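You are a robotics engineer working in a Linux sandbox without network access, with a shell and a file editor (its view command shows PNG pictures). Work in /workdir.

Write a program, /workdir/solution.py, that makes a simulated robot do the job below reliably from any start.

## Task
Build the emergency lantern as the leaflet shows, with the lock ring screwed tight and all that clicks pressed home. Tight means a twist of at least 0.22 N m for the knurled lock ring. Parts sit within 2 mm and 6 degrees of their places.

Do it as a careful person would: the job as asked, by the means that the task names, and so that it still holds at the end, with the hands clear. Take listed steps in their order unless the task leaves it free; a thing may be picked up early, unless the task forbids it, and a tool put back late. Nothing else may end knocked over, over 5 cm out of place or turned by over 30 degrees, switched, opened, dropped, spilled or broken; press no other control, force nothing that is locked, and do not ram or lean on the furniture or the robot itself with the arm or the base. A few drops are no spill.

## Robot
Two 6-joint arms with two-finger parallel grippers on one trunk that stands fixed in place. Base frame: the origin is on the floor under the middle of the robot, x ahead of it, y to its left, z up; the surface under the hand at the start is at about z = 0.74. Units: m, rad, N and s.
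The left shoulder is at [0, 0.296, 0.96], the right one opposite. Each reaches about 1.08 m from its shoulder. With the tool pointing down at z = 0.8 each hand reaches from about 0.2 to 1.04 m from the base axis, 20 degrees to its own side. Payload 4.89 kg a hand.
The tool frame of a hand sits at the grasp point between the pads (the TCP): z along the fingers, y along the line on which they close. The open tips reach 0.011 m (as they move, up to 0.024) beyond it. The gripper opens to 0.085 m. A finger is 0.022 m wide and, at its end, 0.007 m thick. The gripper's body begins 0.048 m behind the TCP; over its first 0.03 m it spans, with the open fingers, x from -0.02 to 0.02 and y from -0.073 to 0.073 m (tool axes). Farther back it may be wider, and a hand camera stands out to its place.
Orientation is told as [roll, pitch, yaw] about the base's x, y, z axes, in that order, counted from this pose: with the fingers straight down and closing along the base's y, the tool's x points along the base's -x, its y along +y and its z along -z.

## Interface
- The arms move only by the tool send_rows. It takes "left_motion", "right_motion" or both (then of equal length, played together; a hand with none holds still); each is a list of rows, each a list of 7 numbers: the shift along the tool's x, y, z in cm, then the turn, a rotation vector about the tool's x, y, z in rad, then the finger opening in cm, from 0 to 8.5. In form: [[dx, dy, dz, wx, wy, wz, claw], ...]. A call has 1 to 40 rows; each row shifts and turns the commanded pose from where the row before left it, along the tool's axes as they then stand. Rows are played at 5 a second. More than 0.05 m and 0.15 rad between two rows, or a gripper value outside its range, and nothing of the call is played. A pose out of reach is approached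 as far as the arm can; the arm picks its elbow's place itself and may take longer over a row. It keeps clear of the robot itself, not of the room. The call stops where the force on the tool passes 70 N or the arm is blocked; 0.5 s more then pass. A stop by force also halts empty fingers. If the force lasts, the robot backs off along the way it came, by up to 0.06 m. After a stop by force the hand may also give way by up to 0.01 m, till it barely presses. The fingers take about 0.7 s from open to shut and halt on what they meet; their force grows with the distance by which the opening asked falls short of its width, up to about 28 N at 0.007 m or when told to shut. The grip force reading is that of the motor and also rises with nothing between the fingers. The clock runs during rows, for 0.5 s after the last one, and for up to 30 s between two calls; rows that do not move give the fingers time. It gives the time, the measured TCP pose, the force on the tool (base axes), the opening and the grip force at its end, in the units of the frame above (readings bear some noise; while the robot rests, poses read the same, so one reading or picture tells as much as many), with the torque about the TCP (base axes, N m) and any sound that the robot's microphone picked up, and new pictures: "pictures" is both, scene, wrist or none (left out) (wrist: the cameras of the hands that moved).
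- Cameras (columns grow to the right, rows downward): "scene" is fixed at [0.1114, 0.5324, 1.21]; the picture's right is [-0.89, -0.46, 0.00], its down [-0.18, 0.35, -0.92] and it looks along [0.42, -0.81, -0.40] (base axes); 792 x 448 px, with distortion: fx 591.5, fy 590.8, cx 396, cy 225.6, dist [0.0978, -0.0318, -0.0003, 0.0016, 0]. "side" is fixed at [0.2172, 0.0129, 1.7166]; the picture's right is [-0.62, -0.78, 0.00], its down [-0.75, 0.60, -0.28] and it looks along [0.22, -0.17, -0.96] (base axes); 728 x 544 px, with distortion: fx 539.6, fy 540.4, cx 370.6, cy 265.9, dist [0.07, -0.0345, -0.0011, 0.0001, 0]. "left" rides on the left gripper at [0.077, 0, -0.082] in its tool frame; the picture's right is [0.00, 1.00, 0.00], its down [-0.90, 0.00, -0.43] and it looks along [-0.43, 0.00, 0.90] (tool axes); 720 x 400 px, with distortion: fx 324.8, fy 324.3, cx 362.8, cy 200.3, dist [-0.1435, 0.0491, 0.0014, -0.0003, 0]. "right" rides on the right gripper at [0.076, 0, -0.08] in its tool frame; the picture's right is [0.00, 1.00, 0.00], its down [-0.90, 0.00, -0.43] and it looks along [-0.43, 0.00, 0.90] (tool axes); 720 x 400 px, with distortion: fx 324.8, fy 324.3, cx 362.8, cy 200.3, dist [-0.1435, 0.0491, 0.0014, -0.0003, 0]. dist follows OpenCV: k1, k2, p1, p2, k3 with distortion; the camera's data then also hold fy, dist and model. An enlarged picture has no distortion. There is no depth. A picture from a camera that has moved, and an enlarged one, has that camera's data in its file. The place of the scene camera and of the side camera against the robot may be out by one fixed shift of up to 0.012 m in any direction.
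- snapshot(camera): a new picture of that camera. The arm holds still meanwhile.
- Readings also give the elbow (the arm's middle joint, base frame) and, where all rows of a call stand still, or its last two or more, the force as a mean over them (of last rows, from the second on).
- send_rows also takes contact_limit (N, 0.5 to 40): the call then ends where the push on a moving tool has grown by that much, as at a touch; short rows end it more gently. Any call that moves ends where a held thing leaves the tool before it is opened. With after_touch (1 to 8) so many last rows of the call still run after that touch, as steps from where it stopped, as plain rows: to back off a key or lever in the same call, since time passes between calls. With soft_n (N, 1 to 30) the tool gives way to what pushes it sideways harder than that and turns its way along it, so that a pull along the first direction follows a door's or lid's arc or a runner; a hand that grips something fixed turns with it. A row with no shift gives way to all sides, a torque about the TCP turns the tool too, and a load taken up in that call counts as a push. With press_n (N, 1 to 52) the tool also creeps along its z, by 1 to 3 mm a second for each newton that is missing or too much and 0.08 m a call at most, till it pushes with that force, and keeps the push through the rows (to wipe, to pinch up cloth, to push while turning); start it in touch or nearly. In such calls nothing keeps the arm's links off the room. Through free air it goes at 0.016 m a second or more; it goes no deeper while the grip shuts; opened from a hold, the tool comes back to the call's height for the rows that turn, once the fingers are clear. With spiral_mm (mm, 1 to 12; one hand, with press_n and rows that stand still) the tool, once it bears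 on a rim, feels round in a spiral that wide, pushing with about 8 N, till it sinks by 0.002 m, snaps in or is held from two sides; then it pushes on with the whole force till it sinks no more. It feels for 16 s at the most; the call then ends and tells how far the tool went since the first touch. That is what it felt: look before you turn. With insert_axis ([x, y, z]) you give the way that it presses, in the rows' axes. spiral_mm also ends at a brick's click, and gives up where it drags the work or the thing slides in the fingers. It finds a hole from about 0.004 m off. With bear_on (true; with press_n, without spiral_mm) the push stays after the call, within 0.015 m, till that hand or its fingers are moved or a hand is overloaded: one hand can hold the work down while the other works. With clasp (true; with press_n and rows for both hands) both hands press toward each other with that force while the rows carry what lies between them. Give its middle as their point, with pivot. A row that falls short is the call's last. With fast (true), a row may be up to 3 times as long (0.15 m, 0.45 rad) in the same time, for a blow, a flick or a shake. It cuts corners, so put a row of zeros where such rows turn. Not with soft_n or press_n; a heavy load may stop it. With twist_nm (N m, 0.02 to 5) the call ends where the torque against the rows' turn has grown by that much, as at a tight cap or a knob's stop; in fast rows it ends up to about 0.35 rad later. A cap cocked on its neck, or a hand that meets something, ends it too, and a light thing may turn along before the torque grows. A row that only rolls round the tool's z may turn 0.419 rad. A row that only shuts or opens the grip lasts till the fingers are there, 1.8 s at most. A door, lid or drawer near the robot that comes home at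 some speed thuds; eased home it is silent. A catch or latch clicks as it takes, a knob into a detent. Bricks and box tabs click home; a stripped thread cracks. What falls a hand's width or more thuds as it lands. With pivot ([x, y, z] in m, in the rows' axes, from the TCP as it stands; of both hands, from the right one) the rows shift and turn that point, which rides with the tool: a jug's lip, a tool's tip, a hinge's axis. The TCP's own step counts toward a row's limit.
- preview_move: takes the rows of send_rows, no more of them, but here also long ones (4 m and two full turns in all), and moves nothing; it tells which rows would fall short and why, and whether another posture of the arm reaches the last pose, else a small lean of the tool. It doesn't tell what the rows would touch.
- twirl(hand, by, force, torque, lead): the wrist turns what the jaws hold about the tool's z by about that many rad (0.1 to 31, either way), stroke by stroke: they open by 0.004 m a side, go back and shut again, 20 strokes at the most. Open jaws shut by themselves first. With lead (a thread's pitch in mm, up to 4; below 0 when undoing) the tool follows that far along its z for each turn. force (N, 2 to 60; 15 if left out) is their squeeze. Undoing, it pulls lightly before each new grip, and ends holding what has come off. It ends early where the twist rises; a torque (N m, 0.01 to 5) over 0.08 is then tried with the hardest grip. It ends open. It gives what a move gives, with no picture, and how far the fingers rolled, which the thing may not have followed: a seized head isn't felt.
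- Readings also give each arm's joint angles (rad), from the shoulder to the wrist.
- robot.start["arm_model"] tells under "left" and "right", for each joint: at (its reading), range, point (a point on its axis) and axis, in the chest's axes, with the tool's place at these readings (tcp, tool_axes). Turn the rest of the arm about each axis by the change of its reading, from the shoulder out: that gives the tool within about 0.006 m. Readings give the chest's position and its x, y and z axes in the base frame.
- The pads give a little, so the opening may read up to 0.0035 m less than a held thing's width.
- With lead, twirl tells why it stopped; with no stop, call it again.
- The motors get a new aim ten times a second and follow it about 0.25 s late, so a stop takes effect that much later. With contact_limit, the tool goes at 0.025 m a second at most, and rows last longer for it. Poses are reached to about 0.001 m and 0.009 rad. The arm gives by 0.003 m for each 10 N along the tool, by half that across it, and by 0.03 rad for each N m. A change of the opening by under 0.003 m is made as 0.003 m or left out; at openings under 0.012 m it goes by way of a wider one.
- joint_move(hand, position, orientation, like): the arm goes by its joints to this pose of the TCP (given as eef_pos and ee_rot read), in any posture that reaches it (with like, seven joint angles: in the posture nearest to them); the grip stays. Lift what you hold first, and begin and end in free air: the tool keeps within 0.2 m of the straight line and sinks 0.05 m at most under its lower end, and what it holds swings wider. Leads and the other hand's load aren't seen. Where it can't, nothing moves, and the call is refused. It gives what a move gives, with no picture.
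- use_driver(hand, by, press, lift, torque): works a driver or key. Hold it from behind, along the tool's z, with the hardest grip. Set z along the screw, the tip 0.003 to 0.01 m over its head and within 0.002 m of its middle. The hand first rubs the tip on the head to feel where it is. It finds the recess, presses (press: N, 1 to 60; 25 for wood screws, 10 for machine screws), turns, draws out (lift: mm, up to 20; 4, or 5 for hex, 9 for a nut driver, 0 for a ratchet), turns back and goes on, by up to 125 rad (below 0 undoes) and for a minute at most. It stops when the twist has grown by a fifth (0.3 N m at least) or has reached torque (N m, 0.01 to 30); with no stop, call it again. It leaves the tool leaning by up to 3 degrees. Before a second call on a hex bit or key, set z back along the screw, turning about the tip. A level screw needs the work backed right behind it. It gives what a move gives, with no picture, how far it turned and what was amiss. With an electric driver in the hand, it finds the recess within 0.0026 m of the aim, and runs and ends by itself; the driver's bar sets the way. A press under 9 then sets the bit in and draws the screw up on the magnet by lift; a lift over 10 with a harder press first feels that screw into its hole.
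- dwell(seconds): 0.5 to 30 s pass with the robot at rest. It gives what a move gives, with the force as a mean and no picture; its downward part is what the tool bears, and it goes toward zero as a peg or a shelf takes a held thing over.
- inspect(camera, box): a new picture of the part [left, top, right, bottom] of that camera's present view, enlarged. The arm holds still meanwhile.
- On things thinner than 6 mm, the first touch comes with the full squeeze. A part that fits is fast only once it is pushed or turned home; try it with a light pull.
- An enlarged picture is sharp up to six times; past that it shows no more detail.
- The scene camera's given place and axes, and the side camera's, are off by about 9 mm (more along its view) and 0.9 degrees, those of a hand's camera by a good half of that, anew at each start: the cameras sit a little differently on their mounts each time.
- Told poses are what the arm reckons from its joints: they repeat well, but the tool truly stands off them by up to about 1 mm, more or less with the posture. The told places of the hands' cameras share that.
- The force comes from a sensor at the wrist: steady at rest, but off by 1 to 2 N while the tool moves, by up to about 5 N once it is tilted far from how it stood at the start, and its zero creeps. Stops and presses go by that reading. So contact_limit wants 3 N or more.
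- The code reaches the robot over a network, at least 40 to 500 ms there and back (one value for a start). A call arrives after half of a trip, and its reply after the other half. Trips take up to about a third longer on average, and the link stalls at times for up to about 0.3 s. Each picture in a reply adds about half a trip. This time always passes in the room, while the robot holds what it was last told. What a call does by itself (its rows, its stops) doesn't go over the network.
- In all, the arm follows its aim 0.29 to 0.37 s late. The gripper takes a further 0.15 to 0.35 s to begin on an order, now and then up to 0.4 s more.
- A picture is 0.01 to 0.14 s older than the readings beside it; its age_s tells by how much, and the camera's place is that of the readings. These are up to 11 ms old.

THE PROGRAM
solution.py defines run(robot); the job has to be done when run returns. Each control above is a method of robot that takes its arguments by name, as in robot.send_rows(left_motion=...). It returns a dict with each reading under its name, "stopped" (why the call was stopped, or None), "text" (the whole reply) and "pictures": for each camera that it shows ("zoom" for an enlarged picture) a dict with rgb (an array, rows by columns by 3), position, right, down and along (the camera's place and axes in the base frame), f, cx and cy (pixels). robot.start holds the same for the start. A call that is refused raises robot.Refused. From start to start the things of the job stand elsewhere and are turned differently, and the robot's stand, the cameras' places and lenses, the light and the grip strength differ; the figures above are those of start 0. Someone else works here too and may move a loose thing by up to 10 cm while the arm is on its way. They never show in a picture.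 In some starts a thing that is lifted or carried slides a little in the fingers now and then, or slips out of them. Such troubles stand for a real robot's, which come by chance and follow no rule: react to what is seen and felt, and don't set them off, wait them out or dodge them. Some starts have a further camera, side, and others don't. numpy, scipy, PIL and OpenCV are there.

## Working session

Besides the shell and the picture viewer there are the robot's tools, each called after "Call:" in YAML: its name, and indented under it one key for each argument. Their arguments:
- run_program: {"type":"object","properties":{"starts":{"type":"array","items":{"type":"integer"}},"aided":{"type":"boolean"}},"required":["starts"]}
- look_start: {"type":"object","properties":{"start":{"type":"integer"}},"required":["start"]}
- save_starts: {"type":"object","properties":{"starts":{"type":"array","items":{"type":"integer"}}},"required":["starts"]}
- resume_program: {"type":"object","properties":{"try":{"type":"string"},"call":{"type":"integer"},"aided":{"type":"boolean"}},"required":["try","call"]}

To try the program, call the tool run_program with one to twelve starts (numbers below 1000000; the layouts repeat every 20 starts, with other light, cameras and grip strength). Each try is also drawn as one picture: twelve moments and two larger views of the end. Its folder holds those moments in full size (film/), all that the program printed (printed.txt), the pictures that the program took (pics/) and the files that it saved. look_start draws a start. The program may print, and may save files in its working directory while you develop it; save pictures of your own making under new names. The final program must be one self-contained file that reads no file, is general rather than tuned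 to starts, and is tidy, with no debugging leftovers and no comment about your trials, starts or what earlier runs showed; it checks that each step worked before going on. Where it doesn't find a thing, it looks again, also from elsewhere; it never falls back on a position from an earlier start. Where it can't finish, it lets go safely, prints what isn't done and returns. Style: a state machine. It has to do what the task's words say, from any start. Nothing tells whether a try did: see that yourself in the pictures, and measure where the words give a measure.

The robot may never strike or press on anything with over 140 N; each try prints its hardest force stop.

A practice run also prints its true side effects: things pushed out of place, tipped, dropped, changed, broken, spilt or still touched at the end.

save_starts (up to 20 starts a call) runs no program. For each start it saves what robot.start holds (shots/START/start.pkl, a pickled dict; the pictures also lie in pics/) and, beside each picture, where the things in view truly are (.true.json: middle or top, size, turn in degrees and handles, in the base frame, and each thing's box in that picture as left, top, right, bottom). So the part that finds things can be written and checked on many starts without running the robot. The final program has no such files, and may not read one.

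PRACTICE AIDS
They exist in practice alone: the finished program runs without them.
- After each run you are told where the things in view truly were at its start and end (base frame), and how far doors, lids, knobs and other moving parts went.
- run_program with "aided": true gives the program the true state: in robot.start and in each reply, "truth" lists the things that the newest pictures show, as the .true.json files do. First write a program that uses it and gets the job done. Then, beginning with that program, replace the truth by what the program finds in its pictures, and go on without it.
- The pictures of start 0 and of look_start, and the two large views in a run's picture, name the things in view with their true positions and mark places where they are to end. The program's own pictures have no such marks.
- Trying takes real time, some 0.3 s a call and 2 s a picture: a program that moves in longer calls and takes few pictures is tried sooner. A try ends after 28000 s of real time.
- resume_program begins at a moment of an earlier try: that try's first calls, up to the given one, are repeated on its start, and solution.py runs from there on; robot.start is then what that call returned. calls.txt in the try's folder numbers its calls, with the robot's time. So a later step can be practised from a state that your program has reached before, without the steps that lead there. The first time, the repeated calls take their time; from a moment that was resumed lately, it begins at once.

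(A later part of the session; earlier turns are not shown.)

```bash
cd /workdir; cat src/e_bench.py
```

```text
# ---------------------------------------------------------------- the bench

class Bench:
    """What is known to stand where."""

    def __init__(self):
        self.boards, self.leaflet, self.poses, self.built = [], None, {}, []
        self.snags = []  # poses at which a hand has failed to take hold

    @property
    def gap(self):
        """The middle of the strip of table between the boards."""
        return (self.boards[0][:3, 3] + self.boards[1][:3, 3]) / 2

    def things(self, *without):
        return [(PARTS[name].mesh, T) for name, T in self.poses.items() if name not in without] + list(zip(STANDS, self.boards))

    def group(self, name):
        """The parts that move together with this one."""
        return self.built if name in self.built else [name]

    def put(self, name, T):
        change = T @ inverse(self.poses.setdefault(name, T))
        for member in self.group(name):
            self.poses[member] = change @ self.poses[member]

    def seat(self, part):
        return self.poses[part.host] @ part.seat if part.host else self.work_spot(part)

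    def seated(self, part, T):
        seat = self.seat(part)
        return norm(apply(T, part.middle) - apply(seat, part.middle)) < 2.5 * MM and part.same_way(T, seat, 0.1)

    def work_spot(self, part):
        """Where the lantern is built: on the table between the boards, clear of loose parts."""
        terrain, points = Terrain(self, part.name), part.mesh.cloud(8 * MM)
        spots = [self.gap + [x, y, 0] for x in (-0.07, -0.05, -0.09, -0.02, 0.02) for y in (0.01, -0.015, 0.035)]
        return pose(max(spots, key=lambda spot: sum(terrain.room(points + spot, margin).min() > -MM for margin in (4, 12, 22))))


@lru_cache(None)
def hand_points(narrow_mm, wide_mm):
    """Points on the finger ends, close together, and on the rest of the hand, as it goes from one opening to another."""
    fine = np.vstack([gripper_mesh(opening).cloud(3 * MM) for opening in {narrow_mm, wide_mm}])
    coarse, limit = gripper_mesh(wide_mm).cloud(8 * MM), tip_of(wide_mm * MM) - 30 * MM
    return np.float32(fine[fine[:, 2] > limit]), np.float32(coarse[coarse[:, 2] <= limit])


class Terrain:
    """How high everything stands, as a map, with the leaflet, the cloth and the wall as places to keep out of."""

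    def __init__(self, bench, *without):
        right = bench.boards[0][:3, 3]
        self.corner = right[:2] + [-0.45, -0.3]
        x, y = (np.float32(along) for along in np.ogrid[-0.45:0.45:MM, -0.3:0.9:MM])
        foot, facing = np.float32([bench.leaflet[:3, 3] - right, bench.leaflet[:3, 0]])
        leaflet = np.minimum(((x - foot[0]) * facing[0] + (y - foot[1]) * facing[1]) * 2.1, 0.27) * ((y > -0.13) & (y < 0.48))
        cloth = np.minimum(4 * np.minimum(y - 0.605, x), 0.15)
        self.heights = np.float32(TABLE + np.maximum(np.maximum(leaflet, cloth), y < -0.243))
        self.wall, self.snags = right[1] - 0.243, bench.snags
        drawn = np.zeros_like(self.heights)
        faces = np.concatenate([apply(T, mesh.points)[mesh.quads[mesh.normals @ T[2, :3] > 0.05]]
                                for mesh, T in bench.things(*without) + [(BOARD.mesh, T) for T in bench.boards]])
        for face in faces[np.argsort(faces[..., 2].max(1))]:
            cv2.fillConvexPoly(drawn, np.int32((face[:, 1::-1] - self.corner[::-1]) / MM * 16), float(face[:, 2].max()), shift=4)
        self.heights = np.maximum(self.heights, drawn)
        self.widened = {0: self.heights}

    def room(self, points, margin_mm):
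        """How far points are above whatever stands within a margin of them."""
        if margin_mm not in self.widened:
            form = cv2.MORPH_ELLIPSE if margin_mm < 8 else cv2.MORPH_RECT
            self.widened[margin_mm] = cv2.dilate(self.heights, cv2.getStructuringElement(form, (2 * margin_mm + 1,) * 2))
        i, j = (np.clip(((points[..., k] - float(self.corner[k])) / MM + 0.5).astype(np.int32), 0, cells - 1)
                for k, cells in enumerate(self.heights.shape))
        return points[..., 2] - self.widened[margin_mm][i, j]

    def clears(self, tools, points, margin_mm, over):
        """For each tool pose, whether the points of the hand keep clear."""
        tools = np.float32(tools)
        return self.room(points @ tools[:, :3, :3].transpose(0, 2, 1) + tools[:, None, :3, 3], margin_mm).min(1) > over

    def reachable(self, arm, tools, reserve=1):
        """For each tool pose, whether the arm gets there with its links clear; a goal wants more reserve than a path."""
        _, spare, links = arm.posture(tools)
        from_other_hand = norm(np.minimum(links - arm.rest[:3, 3] * [1, -1, 1], [np.inf, np.inf, 0])).min(-1)
        room = np.minimum((self.room(links, 40) - arm.THICKNESS).min(-1), self.room(links[..., :3, :], 70).min(-1) - 0.06)
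        return (spare > max(0.04 + 0.11 * reserve, 0)) & (room > 0.006 * reserve) \
            & (links[..., 1].min(-1) > self.wall + 0.062 + 0.003 * reserve) & (from_other_hand > 0.14 + 0.03 * reserve)

    def passable(self, arm, tools, margin_mm, reserve=1):
        """For each tool pose, whether the arm and the hand, with what it holds, have room there."""
        points = np.vstack([gripper_mesh(round(opening / MM)).cloud(8 * MM) for opening in {arm.width, arm.opening}] + [arm.load])
        return self.reachable(arm, tools, reserve) & self.clears(tools, points, margin_mm, margin_mm * MM)

    def route(self, arm, goal):
        """Way points to a goal. A hand lands only about where it is sent, so it may have to start from a little past its limits."""
        way = self.way(arm, goal, 0) or self.way(arm, goal, -1)
        if not way:
            raise Trouble('there is no free way for the arm')
        return way

    def way(self, arm, goal, reserve):
        """Straight if that is free, else up, over and down; None if no such way is free."""
        start = arm.tool
        note('lenient', f'{self.reachable(arm, np.array([start, goal]), 0)} wall {(arm.posture(start)[2][:, 1].min() - self.wall - 0.062) / MM:.1f}') if reserve else 0

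        def free(a, b, margin_mm, floor=0.):
            tools = np.array([a] + arm.line(a, b, 0.015, 0.1))
            lowest = (tools[:, 2, :3] @ np.vstack([arm.load, [0, 0, 0.025]]).T).min(1) + tools[:, 2, 3]
            return lowest.min() > floor and self.passable(arm, tools, margin_mm, reserve).all()

        def drawn_in(T, height, pull):
            toward = unit((arm.base - T[:3, 3]) * [1, 1, 0]) + [0, 0.5 * (T[1, 3] < self.wall + 0.2), 0]
            return pose([*(T[:3, 3] + pull * toward)[:2], max(height, T[2, 3])], T[:3, :3])

        # Long moves stay higher than any loose part, which may have been put somewhere else meanwhile.
        floor = TABLE + 0.07 if apart(start, goal)[0] > 0.1 else 0
        if free(start, goal, 10, floor):
            return [goal]
        for pull in (0, 0.04, 0.08, 0.14, 0.2):
            for height in np.arange(min(start[2, 3], goal[2, 3]), 1.16, 0.025):
                ups = [[raised(T, 0.5 * max(height - T[2, 3], 0)), drawn_in(T, height, pull)] for T in (start, goal)]
                if free(ups[0][1], ups[1][1], 15, floor) and (pull == 0 or all(free(*pair, 4) for pair in ups)):
                    return (ups[0] + ups[1][::-1] if pull else [ups[0][1], ups[1][1]]) + [goal]
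        return None


def way_out(tool):
    """Upward, as nearly as the hand can go without brushing what lies between its fingers."""
    return unit(UP - tool[..., :3, 1] * tool[..., 2:3, 1])


@dataclass
class Plan:
    arm: Arm
    grip: np.ndarray  # the tool's pose in the part's frame
    width: float
    gap: float  # between each pad and the part as the hand comes down
    origin: np.ndarray  # the part's pose where the hand takes it
    place: np.ndarray  # and where it lets go
    room: float  # how far each pad may back off there
    purpose: str  # 'fit' it in its seat, lay it down to 'regrip' it, 'shift' it out of a corner, or 'clear' it away
    cost: float

    def call_off(self):
        """From now on the part is to go back where it came from."""
        self.place, self.room, self.purpose = self.origin, self.gap, 'shift'


class Holds:
    """All grips on a part at one pose, and what each would cost each arm; a cost is a lower bound until it is checked."""
    CLEARANCES = (2.5, 1, 0.7, 1), (4, 2, 1.2, 0.3), (7, 4, 2, 0)  # gap, margin beside, margin below, cost

    def __init__(self, terrain, arms, grips, widths, ways, rise):
        self.terrain, self.tools, self.widths = terrain, ways[:, None] @ grips, widths
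        tilt = np.arccos(np.clip(-self.tools[..., 2, 2], -1, 1))
        left = (tilt < np.radians(62)) & (abs(self.tools[..., 2, 1]) < 0.45)
        for width in np.unique(self.widths):
            chosen = left & (self.widths == width)
            corners = np.unique(gripper_mesh(round(width / MM)).points, axis=0)
            left[chosen] = terrain.clears(self.tools[chosen], np.float32(corners), 1, 0.7 * MM)
        self.costs, self.gaps = np.full((len(arms), *left.shape), np.inf), np.zeros(left.shape)
        tools = self.tools[left]
        snagged = sum(3. * ((norm((tools - T)[:, :3, 3]) < 0.012) & (abs((tools * T)[:, :3, 1:3].sum(1)).min(1) > 0.95))
                      for T in terrain.snags)
        for costs, arm in zip(self.costs, arms):
            angles = arm.posture(tools)[0]
            strain = snagged + 1.5 * tilt[left] ** 2 + 0.8 * ramp(angles[:, 2], 0.8, 0.3) + 0.01 * angles[:, 5] ** 2
            costs[left] = np.where(terrain.reachable(arm, tools) & terrain.reachable(arm, raised(tools, rise)), strain, np.inf)

    @property
    def bounds(self):
        """For each arm and grip, the cost with the part the best way round."""
        return self.costs.min(1)

    def check(self, arms, grips):
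        """Works out the room for the best way round of these grips; returns whether that was known of all."""
        ways = self.costs[arms, :, grips].argmin(1)
        ways, grips = np.unique([ways, grips], axis=1)
        ways, grips = (index[self.gaps[ways, grips] == 0] for index in (ways, grips))
        for width in np.unique(self.widths[grips]):
            chosen = self.widths[grips] == width
            tools = self.tools[ways[chosen], grips[chosen]]
            left, extra, gaps = np.arange(len(tools)), np.full(len(tools), np.inf), np.full(len(tools), -1.)
            for gap, beside, below, cost in self.CLEARANCES:
                fingers, body = hand_points(round(width / MM), round(width / MM + 2 * gap))
                for back in (0, 0.02):
                    backed = shifted(tools[left], back * way_out(tools[left]))
                    left = left[self.terrain.clears(backed, fingers, beside, below * MM)]
                left = left[self.terrain.clears(tools[left], body, beside + 3, below * MM + MM)]
                extra[left], gaps[left] = cost, gap * MM
            self.costs[:, ways[chosen], grips[chosen]] += extra
            self.gaps[ways[chosen], grips[chosen]] = gaps
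        return not len(grips)

    def chosen(self, arm, grip):
        way = self.costs[arm, :, grip].argmin()
        return self.tools[way, grip], self.gaps[way, grip]


class Planner:
    """Chooses an arm and a grip that suit both where a part lies and where it is to go."""
    DETOUR = 3  # the cost of setting the part down on the way

    def __init__(self, bench, arms, part, *without):
        self.bench, self.arms, self.part = bench, arms, part
        self.terrain = Terrain(bench, part.name, *without)
        (self.grips, self.widths, self.flaws), self.ways = part.grips, part.symmetries

    def holds(self, T, rise=0.07):
        return Holds(self.terrain, self.arms, self.grips, self.widths, T @ self.ways, rise)

    def free_spots(self, count, footprint=None, shunned=()):
        """Level places to set the part down, with room all round: between the boards if possible, but far from shunned points."""
        x, y = np.mgrid[-0.15:0.12:0.01, -0.33:0.33:0.01]
        spots = self.bench.gap + np.column_stack([x.ravel(), y.ravel(), 0 * x.ravel()])
        spots[:, 2] -= self.terrain.room(spots, 0)
        if footprint is None:
            footprint = np.vstack([circle(share * (self.part.mesh.radius + 5 * MM), n=24) for share in (0.35, 0.7, 1)])
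        level = abs(self.terrain.room(spots[:, None] + footprint @ np.eye(2, 3), 2)).max(1) < MM
        spots = spots[level & (spots[:, 2] < BOARD_TOP + MM)]
        room = sum(self.terrain.room(spots, margin) > -8 * MM for margin in (25, 35, 45, 60, 75))
        merit = room - 6 * norm(spots - self.bench.gap) + sum(20 * np.minimum(norm(spots - point), 0.2) for point in shunned)
        chosen = []
        for spot in spots[np.argsort(-merit)]:
            if len(chosen) < count and all(norm(spot - other) > 0.1 for other in chosen):
                chosen.append(spot)
        return chosen

    def bounds(self, here, there):
        return here.bounds + there.bounds + self.flaws

    def between(self, here, there, purpose):
        """The cheapest plan with a grip that has room at both ends, or None."""
        while True:
            total = self.bounds(here, there)
            best = np.argsort(total, axis=None)[:min(40, np.isfinite(total).sum())]
            if not len(best):
                return None
            arms, grips = np.unravel_index(best, total.shape)
            if all([end.check(arms[:1], grips[:1]) for end in (here, there)]):
                (tool, gap), (goal, room) = (end.chosen(arms[0], grips[0]) for end in (here, there))
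                origin = self.bench.poses[self.part.name]
                grip, gap, room = inverse(origin) @ tool, min(gap, self.part.gap), min(room, self.part.gap)
                arm, width = self.arms[arms[0]], self.widths[grips[0]]
                return Plan(arm, grip, width, gap, origin, goal @ inverse(grip), room, purpose, total.min())
            here.check(arms, grips)
            there.check(arms, grips)

    def cost(self, here, there):
        plan = self.between(here, there, 'regrip')
        return plan.cost if plan else np.inf

    def plan(self):
        """The first move of the cheapest way to the seat, by way of up to two other places, or None."""
        part, here = self.part, self.holds(self.bench.poses[self.part.name])
        end = self.holds(self.bench.seat(part), part.entry + 0.04)
        plans = [plan for plan in [self.between(here, end, 'fit')] if plan]
        if all(plan.cost > 6.5 for plan in plans):
            turns = [lying(side, k * np.pi / 4) for side in part.stands
                     for k in range(1 if (part.ways, side) == (ROUND, 'bottom') else 8)]
            stops = [self.holds(part.placed(spot, R)) for spot in self.free_spots(3) for R in turns]
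            onward = [self.DETOUR + self.cost(stop, end) for stop in stops]
            for stop, rest in zip(stops, onward):
                plan = self.between(here, stop, 'regrip')
                if plan:
                    further = [self.DETOUR + self.bounds(stop, other).min() + last
                               for other, last in zip(stops, onward) if last < rest - self.DETOUR]
                    plan.cost += min([rest] + further)
                    plans.append(plan)
        plans = [plan for plan in plans if plan.cost < np.inf] or self.shifts()
        return min(plans, key=lambda plan: plan.cost, default=None)

    def shifts(self):
        """Plans that take the part to a free spot, and tip it as far as can be toward a side that it may lie on."""
        part, T = self.part, self.bench.poses[self.part.name]
        (self.grips, self.widths, self.flaws), self.ways = part.pinches(T) or part.grips, np.eye(4)[None]
        here, spots = self.holds(T), self.free_spots(3)
        if not np.isfinite(here.bounds).any():
            return []
        tipped = [turn(angle * turn(k * np.pi / 4 * UP) @ flattest(T)) @ T[:3, :3]
                  for k in range(8) for angle in (0.8, 1.4, 1.75, 2.05)]
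        for R in sorted([part.level(T), T[:3, :3], *tipped], key=part.steadiness, reverse=True):
            places = [part.placed(spot, turn(yaw * UP) @ R) for spot in spots for yaw in range(6)]
            plans = [self.between(here, self.holds(place), 'shift') for place in places]
            if any(plans):
                return [plan for plan in plans if plan]
        return []

    def aside(self, hemmed_in):
        """A plan that sets the part down as it lies, out of the way of another part and of the work, or None."""
        part, T = self.part, self.bench.poses[self.part.name]
        here, R = self.holds(T), part.level(T)
        shunned = self.bench.poses.get(hemmed_in.name, T)[:3, 3], self.bench.seat(hemmed_in)[:3, 3], self.bench.gap
        spots = self.free_spots(8, (part.mesh.cloud(8 * MM) - part.middle) @ R[:2].T, shunned)
        return next(filter(None, (self.between(here, self.holds(part.placed(spot, R)), 'clear') for spot in spots)), None)
```

```bash
cd /workdir; cat src/f_workshop.py
```

```text
# ---------------------------------------------------------------- moving and looking

class Workshop:
    """Takes the hands from place to place, looks at things, and keeps the bench up to date."""
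    SEEN = 0.4  # the score from which a part counts as found

    def __init__(self, robot):
        self.link, self.bench = Link(robot), Bench()
        self.arms = self.right, self.left = Arm(self.link, 'right'), Arm(self.link, 'left')

    @property
    def holder(self):
        return next((arm for arm in self.arms if arm.part), None)

    def nearest(self, point):
        return min(self.arms, key=lambda arm: norm(arm.base - point))

    def park(self, arm):
        if apart(arm.tool, arm.rest)[0] > 0.02:
            arm.glide(*Terrain(self.bench).route(arm, arm.rest))

    def stand_back(self):
        for arm in self.arms if self.bench.boards else ():
            self.park(arm)

    def travel(self, arm, goal):
        self.park(self.left if arm is self.right else self.right)
        arm.glide(*Terrain(self.bench).route(arm, goal))

    def over(self, arm, tool, way, least):
        """The first pose with room all round on the way out from a pose."""
        tools = np.array([shifted(tool, distance * way) for distance in np.arange(least, 0.17, 0.005)])
        terrain = Terrain(self.bench)
        return tools[np.argmax(terrain.passable(arm, tools, 12, 0) * 2 + terrain.passable(arm, tools, 3, 0))]

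    def withdraw(self, arm):
        arm.glide(self.over(arm, arm.tool, UP if arm.part else way_out(arm.tool), 0.02), step=0.015)

    def overview(self, arm, x, y, yaw):
        """A picture from high over the table, for when nothing is known of it yet."""
        arm.glide(raised(arm.tool, max(0, 1.1 - arm.tool[2, 3])), hand_down([x, y, 1.13], yaw * arm.side))
        return arm.picture(box=[0, 0, 720, 400])

    def calibrate(self, arm):
        """Fits the hand's camera to its finger pads, with the table behind them."""
        attempts = []
        for y, yaw in product((-0.33, -0.22, -0.27) if arm is self.right else (0.1, 0.2, 0), (0, 0.6)):
            arm.camera = Camera()
            arm.camera.balance(self.overview(arm, 0.46, y, yaw).rgb)
            boxes = [170, 190, 570, 400], [110, 220, 340, 400], [400, 220, 630, 400]
            attempts.append((arm.camera.calibrate([arm.picture(box=box) for box in boxes]), arm.camera))
            note('calibrated', arm.name, f'{attempts[-1][0]:.2f}')
            if attempts[-1][0] > 0.72:
                break
        support, arm.camera = max(attempts, key=first)
        if support < 0.5:
            raise Trouble(f'the {arm.name} camera does not show its fingers clearly')

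    def find_boards(self):
        views = [arm.picture(box=[0, 0, 720, 400]) for arm in self.arms]
        for x, yaw in ((0.56, 0), (0.4, 0), (0.5, -0.6), (None, None)):
            self.bench.boards = boards_in(views)
            if self.bench.boards:
                self.bench.leaflet = leaflet_in([], self.bench.gap)
                return
            if x:
                views += [self.overview(self.left, x, 0.1, yaw), self.overview(self.right, x, -0.3, yaw)]
        raise Trouble('the parts boards are nowhere to be seen')

    def scan(self, arm, centre, yaws):
        """Pictures of the table round a point, from two or more sides."""
        views, terrain = [], Terrain(self.bench)
        for yaw in yaws:
            ahead = turn(yaw * UP)[:, 0]
            tools = np.array([hand_down(centre - (0.093 + short) * ahead + [0, aside, 0.259], yaw)
                              for aside in (0, 0.03, 0.06, 0.1) for short in (0, 0.04, 0.08)])
            fine = terrain.passable(arm, tools, 15)
            if fine.any():
                self.travel(arm, tools[np.argmax(fine)])
                views += [arm.picture(centre + distance * ahead + 0.01 * UP, 0.23) for distance in (-0.095, 0.085)]
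        return views

    def survey(self):
        """Notes where the parts lie."""
        bench = self.bench
        right, middle, left = bench.boards[0][:3, 3], bench.gap, bench.boards[1][:3, 3]
        views = self.scan(self.right, right, (0, -1.57)) + self.scan(self.right, middle, (-0.6, 1))
        views += self.scan(self.left, left, (0, 1.57))
        slack = [0.01, 0.01, 0.5 * MM, 0.001, 0.001, 0.05]
        bench.boards = [Search(BOARD, views, []).fitted(T, (8, 4, 2, 1), slack)[1] for T in bench.boards]
        bench.leaflet = leaflet_in(views, bench.gap)
        note('leaflet', f'{(bench.leaflet[0, 3] - bench.gap[0]) / MM:.0f} {np.degrees(bench.leaflet[1, 0]):.0f}')
        for name in EASIEST_FIRST:
            part, centre = PARTS[name], (right if name in LAMP_PARTS else middle if name == 'chassis' else left)[:2]
            score, T = self.search(part, views).within(centre - [0.19, 0.21], centre + [0.18, 0.21], part.rests)[0]
            note('survey', name, score, T, [])
            if score > 0.6 * self.SEEN:
                bench.poses[name] = T

    def search(self, part, views, *without):
        return Search(part, views, self.bench.things(part.name, *without))

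    def areas(self, part, yaw=0):
        """Yields (views, low corner, high corner): round the place where a part was last seen, then all over the bench."""
        bench = self.bench
        last = bench.poses[part.name][:3, 3] * [1, 1, 0] + TABLE * UP if part.name in bench.poses else bench.gap
        others = [bench.gap + [x, y, 0] for x, y in ((0, 0), (0, -0.22), (0, 0.22), (-0.2, -0.17), (-0.2, 0.17))]
        others.sort(key=lambda centre: norm(centre - last))
        for centre, reach in [(last, 0.14)] + [(centre, 0.21) for centre in others]:
            arm = self.holder or self.nearest(centre)
            yield self.scan(arm, centre, np.array([-0.7, 0.2, 1.2]) * arm.side + yaw), centre[:2] - reach, centre[:2] + reach

    def sightings(self, part, views, low, high):
        """The likeliest (score, T) of a loose part in an area: in its seat, lying any way, or on top of the lantern."""
        bench, search = self.bench, self.search(part, views)
        seated = [search.fitted(bench.seat(part), (4, 2, 1))] if part.host in bench.built else []
        found = [sighting for sighting in seated if sighting[0] > self.SEEN] + [(0, None)]
        tops = [bench.poses[name][2, 3] + height
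                for name, height in (('chassis', 0.016), ('shell', 0.052), ('deck', 0.012)) if name in bench.built]
        tries = [(low, high, part.rests), (low, high, tuple(side for side in SIDES if side not in part.rests))]
        tries += [(*(bench.poses['chassis'][:2, 3] + [[-0.07], [0.07]]), tuple(SIDES), top) for top in tops[-1:]]
        for where in tries:
            if found[0][0] < 1.5 * self.SEEN:
                found = sorted(found + search.within(*where), key=first, reverse=True)
        note('find', part.name, *found[0], views)
        kept, bare = [], Terrain(bench, *bench.poses)
        for score, T in found:
            if score > 0.3 * self.SEEN and bare.room(apply(T, part.middle), 0) > -0.02 \
                    and all(norm(apply(T - other, part.middle)) > 0.6 * part.mesh.radius for _, other in kept):
                kept.append((score, T))
        return kept

    def review(self, views, *without):
        """Notes the loose parts that the views show a little off their places; takes out and returns those that are gone."""
        poses, gone = self.bench.poses, {}
        for part in [PARTS[name] for name in poses if name not in (*self.bench.built, *without)]:
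            search, before = self.search(part, views, *without), poses[part.name]
            if edge_support(part.mesh, before, search.showing(before), search.blockers)[2] > 6 * part.mesh.radius:
                score, T = max(search.fitted(before), search.fitted(before, (6, 4, 2, 1)), key=first)
                if score < 0.6 * self.SEEN:
                    gone[part] = poses.pop(part.name)
                elif score > search.judged(before)[0] + 0.15:
                    poses[part.name] = T
        return gone

    def find(self, part, yaw):
        """Looks for a loose part, and for any others that turn out to have been knocked or moved; returns whether it is found."""
        poses, tried = self.bench.poses, []
        for views, low, high in self.areas(part, yaw):
            gone = self.review(views, part.name)
            poses.pop(part.name, None)
            found = self.sightings(part, views, low, high)
            for other, before in gone.items():
                sightings = self.sightings(other, views, before[:2, 3] - 0.1, before[:2, 3] + 0.1)
                poses[other.name] = next((T for score, T in sightings if score > 0.75 * self.SEEN), before)
            for T in [T for _, T in found if all(norm(apply(T - other, part.middle)) > 0.01 for other in tried)][:2]:
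                poses[part.name] = T
                tried.append(T)
                if self.study(self.nearest(T[:3, 3]), part):
                    return True
                del poses[part.name]
        return False

    def find_lantern(self):
        """Looks for what is built so far, by its outermost large part."""
        bench = self.bench
        part = PARTS['shell' if 'shell' in bench.built else 'chassis']
        before, shape = bench.poses[part.name], CASE if 'deck' in bench.built else part
        for views, low, high in self.areas(part):
            score, T = self.search(shape, views, *bench.built).within(low, high, ('bottom',), before[2, 3])[0]
            note('lantern', part.name, score, T, views)
            if score > 0.5 * self.SEEN:
                yaw = lean_and_yaw(before[:3, :3])[1]
                yaw += wrapped(2 * (lean_and_yaw(T[:3, :3])[1] - yaw)) / 2
                bench.put(part.name, pose([*apply(T, shape.middle)[:2], before[2, 3]], turn(yaw * UP)))
                return self.refit(part, views)
        raise Trouble('the lantern is nowhere to be seen')

    def viewpoints(self, arm, part, count, face=np.zeros(3)):
        """Poses from which the hand's camera sees a part close up, from sides as different as can be; one shows its face."""
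        point, radius = apply(self.bench.poses[part.name], part.mesh.middle), part.mesh.radius
        options = list(product(np.arange(12) * np.pi / 6, (0.35, 0), (0, 0.04, 0.09), (0, -0.07, 0.07)))
        tools = np.array([hand_down(point, yaw) @ pose(R=turn([0, -lean, 0])) @ pose([0, aside, -0.055 - radius - back])
                          for yaw, lean, back, aside in options])
        rays = unit((tools @ arm.camera.mount)[:, :3, 3] - point)
        sight = Terrain(self.bench, part.name).room(point + rays[:, None] * np.arange(radius, 0.15, 0.005)[:, None], 2)
        costs = np.array([0.5 * (0.35 - lean) + 4 * back + 2 * abs(aside) for _, lean, back, aside in options])
        costs += sight.min(1) < 0
        costs[~Terrain(self.bench).passable(arm, tools, 15)] = np.inf
        chosen = []
        for _ in range(count):
            best = np.argmin(costs + 1.5 * np.max(rays @ rays[chosen].T, axis=1, initial=0) - (not chosen) * rays @ face)
            if costs[best] < np.inf:
                chosen.append(best)
                costs[best] = np.inf
        rolls = arm.posture(tools)[0][:, 5]
        return tools[sorted(chosen, key=lambda k: -abs(rolls[k] - rolls[chosen].min()))]

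    def picture_of(self, arm, part):
        T = arm.carried if part is arm.part else self.bench.poses[part.name]
        return arm.picture(apply(T, part.mesh.middle), 0.025 + 1.7 * part.mesh.radius)

    def study(self, arm, part):
        """Looks at a loose part from three sides and notes how it lies; returns whether it is there."""
        bench, views, before = self.bench, [], self.bench.poses[part.name]
        for tool in self.viewpoints(arm, part, 3):
            self.travel(arm, tool)
            views.append(self.picture_of(arm, part))
        search = self.search(part, views)
        score, T = search.polished(search.fitted(before, (4, 2, 1, 0.6)))
        if score < 1.5 * self.SEEN:
            afresh = search.around(apply(T if score > self.SEEN else before, part.middle))
            afresh = search.polished(afresh) if afresh[0] > 0.5 * score else afresh
            score, T = afresh if afresh[0] > score + 0.05 else (score, T)
        note('locate', part.name, score, T, views)
        twin = TWINS.get(part.name)
        if score > self.SEEN and twin and twin not in bench.built:
            rival, T_twin = self.search(PARTS[twin], views, part.name).turned_right(T)
            if rival > score + 0.02:
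                bench.poses[part.name], bench.poses[twin] = bench.poses.get(twin, T), T_twin
                return False
        if score > self.SEEN:
            bench.poses[part.name] = T
        return score > self.SEEN

    def locate(self, arm, part):
        if not self.study(arm, part):
            raise Missing(part)

    def refit(self, part, views):
        """Notes where a part is now, which may have shifted and turned a little, but has not tipped."""
        search = self.search(part, views)
        _, T = search.fitted(self.bench.poses[part.name], (3, 1.5, 0.8, 0.5), (3 * MM, 3 * MM, 0.7 * MM, 1e-4, 1e-4, 0.04))
        note('refit', part.name, _, T, views, self.bench.poses[part.name])
        note('outline', f'{search.outline(T):.2f}')
        if search.outline(T) < self.SEEN:
            raise Missing(part)
        self.bench.put(part.name, T)

    def confirm(self, arm, part):
        """Makes sure with one more picture that nobody has moved a loose part since it was located."""
        search, before = self.search(part, [self.picture_of(arm, part)]), self.bench.poses[part.name]
        _, T = search.fitted(before, (2, 1, 0.5), (2 * MM, 2 * MM, 0.01 * MM, 1e-4, 1e-4, 0.01))
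        note('refit', part.name, _, T, search.views, before)
        note('outline', f'{search.outline(T):.2f}')
        if search.outline(T) < 0.5 or norm(apply(T, part.middle) - apply(before, part.middle)) > 2.5 * MM:
            raise Missing(part)

    def outlook(self, arm, hover, host):
        """A pose near hover, with the hand turned the same way, from which the fingers hide little of the host."""
        aside = unit(hover[:3, 1] * [1, 1, 0])
        ahead, T = np.cross(UP, aside), self.bench.poses[host.name]
        tools = np.array([shifted(hover, 0.05 * UP + x * ahead + y * aside)
                          for y in (0, -0.06, 0.06) for x in (-0.03, 0.02, -0.07, 0.06)])
        if arm.part.name in TWINS:
            # A panel waits in front of the open shell: if it fell in, the fingers could not get it out.
            tools = tools[(tools - hover)[:, :3, 3] @ T[:3, :3] @ SIDES['front'] > 0.015]
        tools, shown = [*tools[Terrain(self.bench).passable(arm, tools, 12)], hover], []
        for view in map(arm.preview, tools):
            edges = Edges(view, host.mesh, T, view.hand + self.bench.things(host.name), 150)
            normals = edges.normals[edges.outline]
            shown.append(np.linalg.eigvalsh(normals.T @ normals)[0] * edges.spacing / view.scale(T[:3, 3]))
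        note('shown', f'{(np.array(shown) / MM).round().astype(int)}')
        return tools[np.argmax(np.array(shown) >= 0.6 * max(shown))]

    def check_grip(self, arm, closely=False):
        """Looks at how the part sits between the fingers; returns whether it has slid."""
        part = arm.part
        view = self.picture_of(arm, part)
        move = arm.imprint.follow(view, self.bench.things())
        if move is not None:
            arm.grip = arm.grip @ inverse(move)
        if move is not None or closely:
            search, frame = self.search(part, [view]), view.tool @ pose(0.012 * UP)
            slack = 0.12 * MM, 0.15 * MM, 0.08 * MM, 0.002, 0.003, 0.002
            fits = [search.judged(fit(part.mesh, shifted(arm.carried, off * MM * view.pose[:3, 1]), [view], frame, slack,
                                      np.array([1, 0.6, 0.4]) * MM, search.blockers)) for off in (0, -1, 1)]
            _, T = max((fits[0][0] + 0.2, fits[0][1]), *fits[1:], key=first)
            note('grip', part.name, _, T, [view], arm.carried, frame)
            arm.grip = inverse(T) @ view.tool
        note('held', part.name, 0, arm.carried, [] if closely or move is not None else [view])
        return move is not None


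class Handling(Workshop):
    """Picks parts up, sets them down and fits them."""
    HOME = 2.3 * MM  # how far over its seat a part may feel to be and still count as home
    TIGHT = 0.3  # the least twist that the ring has to stand, in N m: what is asked, and the thread's friction

    def pick(self, part, plan):
        arm = plan.arm
        arm.opening = min(plan.width + 2 * plan.gap, WIDE_OPEN)
        tool = plan.origin @ plan.grip
        way = way_out(tool)
        self.travel(arm, self.over(arm, tool, way, 0.03))
        self.confirm(arm, part)
        arm.aim(shifted(tool, (norm((arm.tool - tool)[:3, 3]) - 8 * MM) * way))
        self.bench.snags.append(tool)
        arm.feel(tool, 5, 4 * MM)
        note('reach', tool, arm)
        if norm((arm.tool - tool)[:3, 3]) > 3 * MM:
            raise Trouble(f'the fingers met something on the way to the {part.name}')
        off = twist(inverse(tool) @ arm.tool) * [1, 0, 1, 0, 1, 0]
        arm.set_opening(0)
        note('closed', tool, arm)
        narrowest = part.size.min() if plan.purpose == 'shift' else plan.width
        if not narrowest - 4 * MM < arm.width < plan.width + 1.5 * MM:
            raise Trouble(f'the fingers did not close on the {part.name}')
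        arm.part, arm.grip, arm.span = part, plan.grip @ pose(off[:3], turn(off[3:])), arm.width
        del self.bench.poses[part.name], self.bench.snags[-1]
        view = self.picture_of(arm, part)
        note('taken', part.name, 0, arm.carried, [view])
        arm.imprint = Imprint(view, (part.mesh, arm.carried), self.search(part, [view]).blockers(view))
        arm.feel(raised(arm.aimed, 0.015), 15, 3 * MM)
        arm.glide(self.over(arm, arm.tool, UP, 0.02))
        self.check_grip(arm, closely=plan.purpose != 'shift')

    def unload(self, arm):
        """Notes that the hand holds its part no longer."""
        self.bench.poses[arm.part.name], arm.part = arm.carried, None

    def release(self, arm, room):
        self.unload(arm)
        arm.set_opening(arm.width + 2 * room)
        self.withdraw(arm)

    def set_down(self, plan):
        arm = plan.arm
        self.travel(arm, self.over(arm, plan.place @ arm.grip, UP, 0.03))
        self.check_grip(arm)
        arm.aim(raised(plan.place @ arm.grip, 12 * MM))
        arm.feel(raised(plan.place @ arm.grip, -4 * MM), 3, MM)
        note('down', plan.place @ arm.grip, arm)
        self.release(arm, plan.room)

    def let_go(self):
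        """Lowers whatever is still held until it rests on something, and opens the hand."""
        arm = self.holder
        if arm:
            arm.feel(raised(arm.aimed, TABLE - arm.aimed[2, 3]), 4, 4 * MM)
            self.release(arm, 5 * MM)

    def push(self, arm, level, force):
        """Pushes straight down with that force; returns how far above a level the hand comes to rest."""
        arm.feel(raised(arm.aimed, level - arm.aimed[2, 3] - 3 * MM - 0.4 * MM * force), force, 1.5 * MM)
        note('push', raised(arm.aimed, level - arm.aimed[2, 3]), arm, force)
        return arm.tool[2, 3] - level

    def insert(self, plan, way):
        """Puts the part in the hand into its seat, turned that way round."""
        arm, part = plan.arm, plan.arm.part
        host = PARTS[part.host]

        def goal(height=0.):
            return raised(self.bench.seat(part) @ way @ arm.grip, height)

        hover = self.over(arm, goal(), UP, part.entry + 0.02)
        self.travel(arm, self.outlook(arm, hover, host))
        self.refit(host, [self.picture_of(arm, host)])
        self.check_grip(arm)
        self.travel(arm, goal(hover[2, 3] - goal()[2, 3]))
        for _ in range(3):
            arm.aim(goal(part.entry + 4 * MM))
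            if not self.check_grip(arm):
                break
        note('aim', goal(), arm)
        level, captive = goal()[2, 3] + part.loose, np.clip((part.entry - part.loose) / 2, self.HOME, 4 * MM)
        proud = self.push(arm, level, 5)
        if proud > MM:
            proud = self.push(arm, level, 10)
        # A part wedged on the lead-in slips in as the hand gives way sideways; one on the rim has to feel for the hole.
        for limit, rows, means in ((self.HOME, 10, dict(soft_n=1.5)), (captive, 2, dict(spiral_mm=3))):
            if proud > limit and not self.link.latched:
                arm.send([np.zeros(6)] * rows, press_n=11, insert_axis=(-arm.tool[2, :3]).tolist(), **means)
                note('spiral' if rows == 2 else 'soft', goal(), arm, 11)
                proud = self.push(arm, level, 4)
        if proud > captive and not self.link.latched:
            raise Trouble(f'the {part.name} does not go into its seat')
        self.release(arm, plan.room)
        self.bench.poses[part.name] = self.bench.seat(part) @ way

    def handiest(self, options):
        """Of lists of tool poses, one that an arm reaches in full, and that arm."""
        terrain = Terrain(self.bench)
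        found = [(abs(arm.posture(tools)[0][:, 5]).max() + 5 * apart(arm.tool, tools[0])[0], arm, tools)
                 for tools in options for arm in self.arms
                 if terrain.reachable(arm, np.vstack([tools, raised(tools, 0.06)])).all()]
        if not found:
            raise Trouble('no hand gets at the lantern')
        return min(found, key=first)[1:]

    def press(self, part):
        """Presses on a part with the finger tips until it has clicked and sinks no further."""
        height, opening = np.array(part.press) * MM
        seat, terrain = self.bench.seat(part), Terrain(self.bench, part.name)
        fingers, body = hand_points(round(opening / MM), round(opening / MM))
        yaws = np.arange(4) * np.pi / 2 if opening == 0 else (0, np.pi)
        for aside in np.array([0, 3, 6]) * MM * np.sign(part.seat[0, 3]):
            tools = np.array([seat @ hand_down([aside, 0, height + tip_of(opening)], yaw) for yaw in yaws])
            tools = tools[terrain.clears(raised(tools, 2 * MM), fingers, 2, 0) & terrain.clears(tools, body, 3, MM)]
            if len(tools):
                break
        arm, (tool,) = self.handiest(tools[:, None])
        arm.opening = opening
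        self.travel(arm, self.over(arm, tool, UP, part.loose + 0.02))
        for attempt, force in enumerate((22, 22, 26, 28, 34, 36, None)):
            arm.aim(raised(tool, part.loose + 5 * MM))
            proud = self.push(arm, tool[2, 3], 4)
            if not force or not -self.HOME < proud < part.loose + self.HOME + MM or self.link.latched and proud < self.HOME:
                break
            if attempt % 2 and not opening:
                # Giving way sideways lets a part that is wedged on the lead-in of its socket slip to the middle.
                arm.send([np.zeros(6)] * 10, press_n=force, soft_n=1.5)
                note('soft', tool, arm, force)
                arm.glide(raised(arm.tool, 2 * MM), step=0.004)
            else:
                self.push(arm, tool[2, 3], force)
        self.withdraw(arm)
        if abs(proud) > self.HOME or not self.link.latched:
            raise Trouble(f'the {part.name} does not click home')

    def screw(self, ring):
        """Turns the ring down in strokes that miss the fuse holder, bearing on it so that the lantern stays put."""
        seat, width, stroke = self.bench.seat(ring), ring.size[0], 1.4
        sweeps = [np.array([seat @ hand_down((5 * MM + tip_of(width)) * UP, middle + share * stroke) for share in (0.5, 0, -0.5)])
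                  for middle in (0, np.pi)]
        arm, (start, _, _) = self.handiest(sweeps)
        arm.opening = width + 10 * MM
        self.travel(arm, self.over(arm, start, UP, 0.03))
        arm.aim(raised(start, 0.02))
        if arm.feel(start, 5, 4 * MM):
            raise Trouble('the fingers met something on the way to the ring')
        for _ in range(18):
            arm.aim(start)
            zero = arm.reading('moment')[2]
            arm.set_opening(0)
            if abs(arm.width - width) > 3.5 * MM:
                raise Trouble('the fingers did not close on the ring')
            arm.send([np.zeros(6)] * 3, press_n=12)
            arm.send([[0, 0, 0, 0, 0, stroke / 20]] * 20, press_n=12, twist_nm=0.15)
            # A stop by twist turns the hand back a little, so the last degrees go in short steps without one.
            most = 0
            for _ in range(10):
                note('stroke', start, arm, round(arm.reading('moment')[2] - zero, 2))
                now = arm.reading('moment')[2] - zero
                slipping, most = now < most > self.TIGHT, max(most, now)
                if slipping or now > 1.25 * self.TIGHT or apart(arm.tool, start)[1] > stroke - 0.05:
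                    break
                arm.send([[0, 0, 0, 0, 0, 0.02]] * 2 + [np.zeros(6)] * 2, press_n=11)
            arm.set_opening(width + 10 * MM)
            if most > self.TIGHT:
                return self.withdraw(arm)
        raise Trouble('the ring does not get tight')

    def verify(self, arm, part):
        """Looks from two sides at whether a part sits in its seat."""
        host = PARTS[part.host]
        views, wide, arm.opening = [], [], WIDE_OPEN
        face = self.bench.poses[part.name][:3, :3] @ SIDES['front'] * (part.ways == 1 and not part.press)
        for tool in self.viewpoints(arm, part, 2, face):
            self.travel(arm, tool)
            views.append(self.picture_of(arm, part))
            wide.append(self.picture_of(arm, host))
        self.refit(host, wide)
        expected, search = self.bench.poses[part.name], self.search(part, views)
        score, T = search.fitted(expected, (1.5, 1, 0.6), np.repeat([0.6 * MM, 0.01], 3))
        note('seated', part.name, score, T, views, expected)
        note('outline', f'{search.outline(T):.2f}')
        rivals = [search.fitted(raised(expected, rise), (4, 2, 1, 0.5)) for rise in (0, 5 * MM)]
        _, T = max((score + 0.15, T), *rivals, key=first)
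        note('free', part.name, _, T, [], expected)
        if search.outline(T) < self.SEEN or not self.bench.seated(part, T):
            raise Trouble(f'the {part.name} does not sit in its seat')
        if not part.loose and not part.same_way(search.turned_right(T, bias=0.15)[1], T, 0.5):
            raise Trouble(f'the {part.name} looks to be the wrong way round')
```

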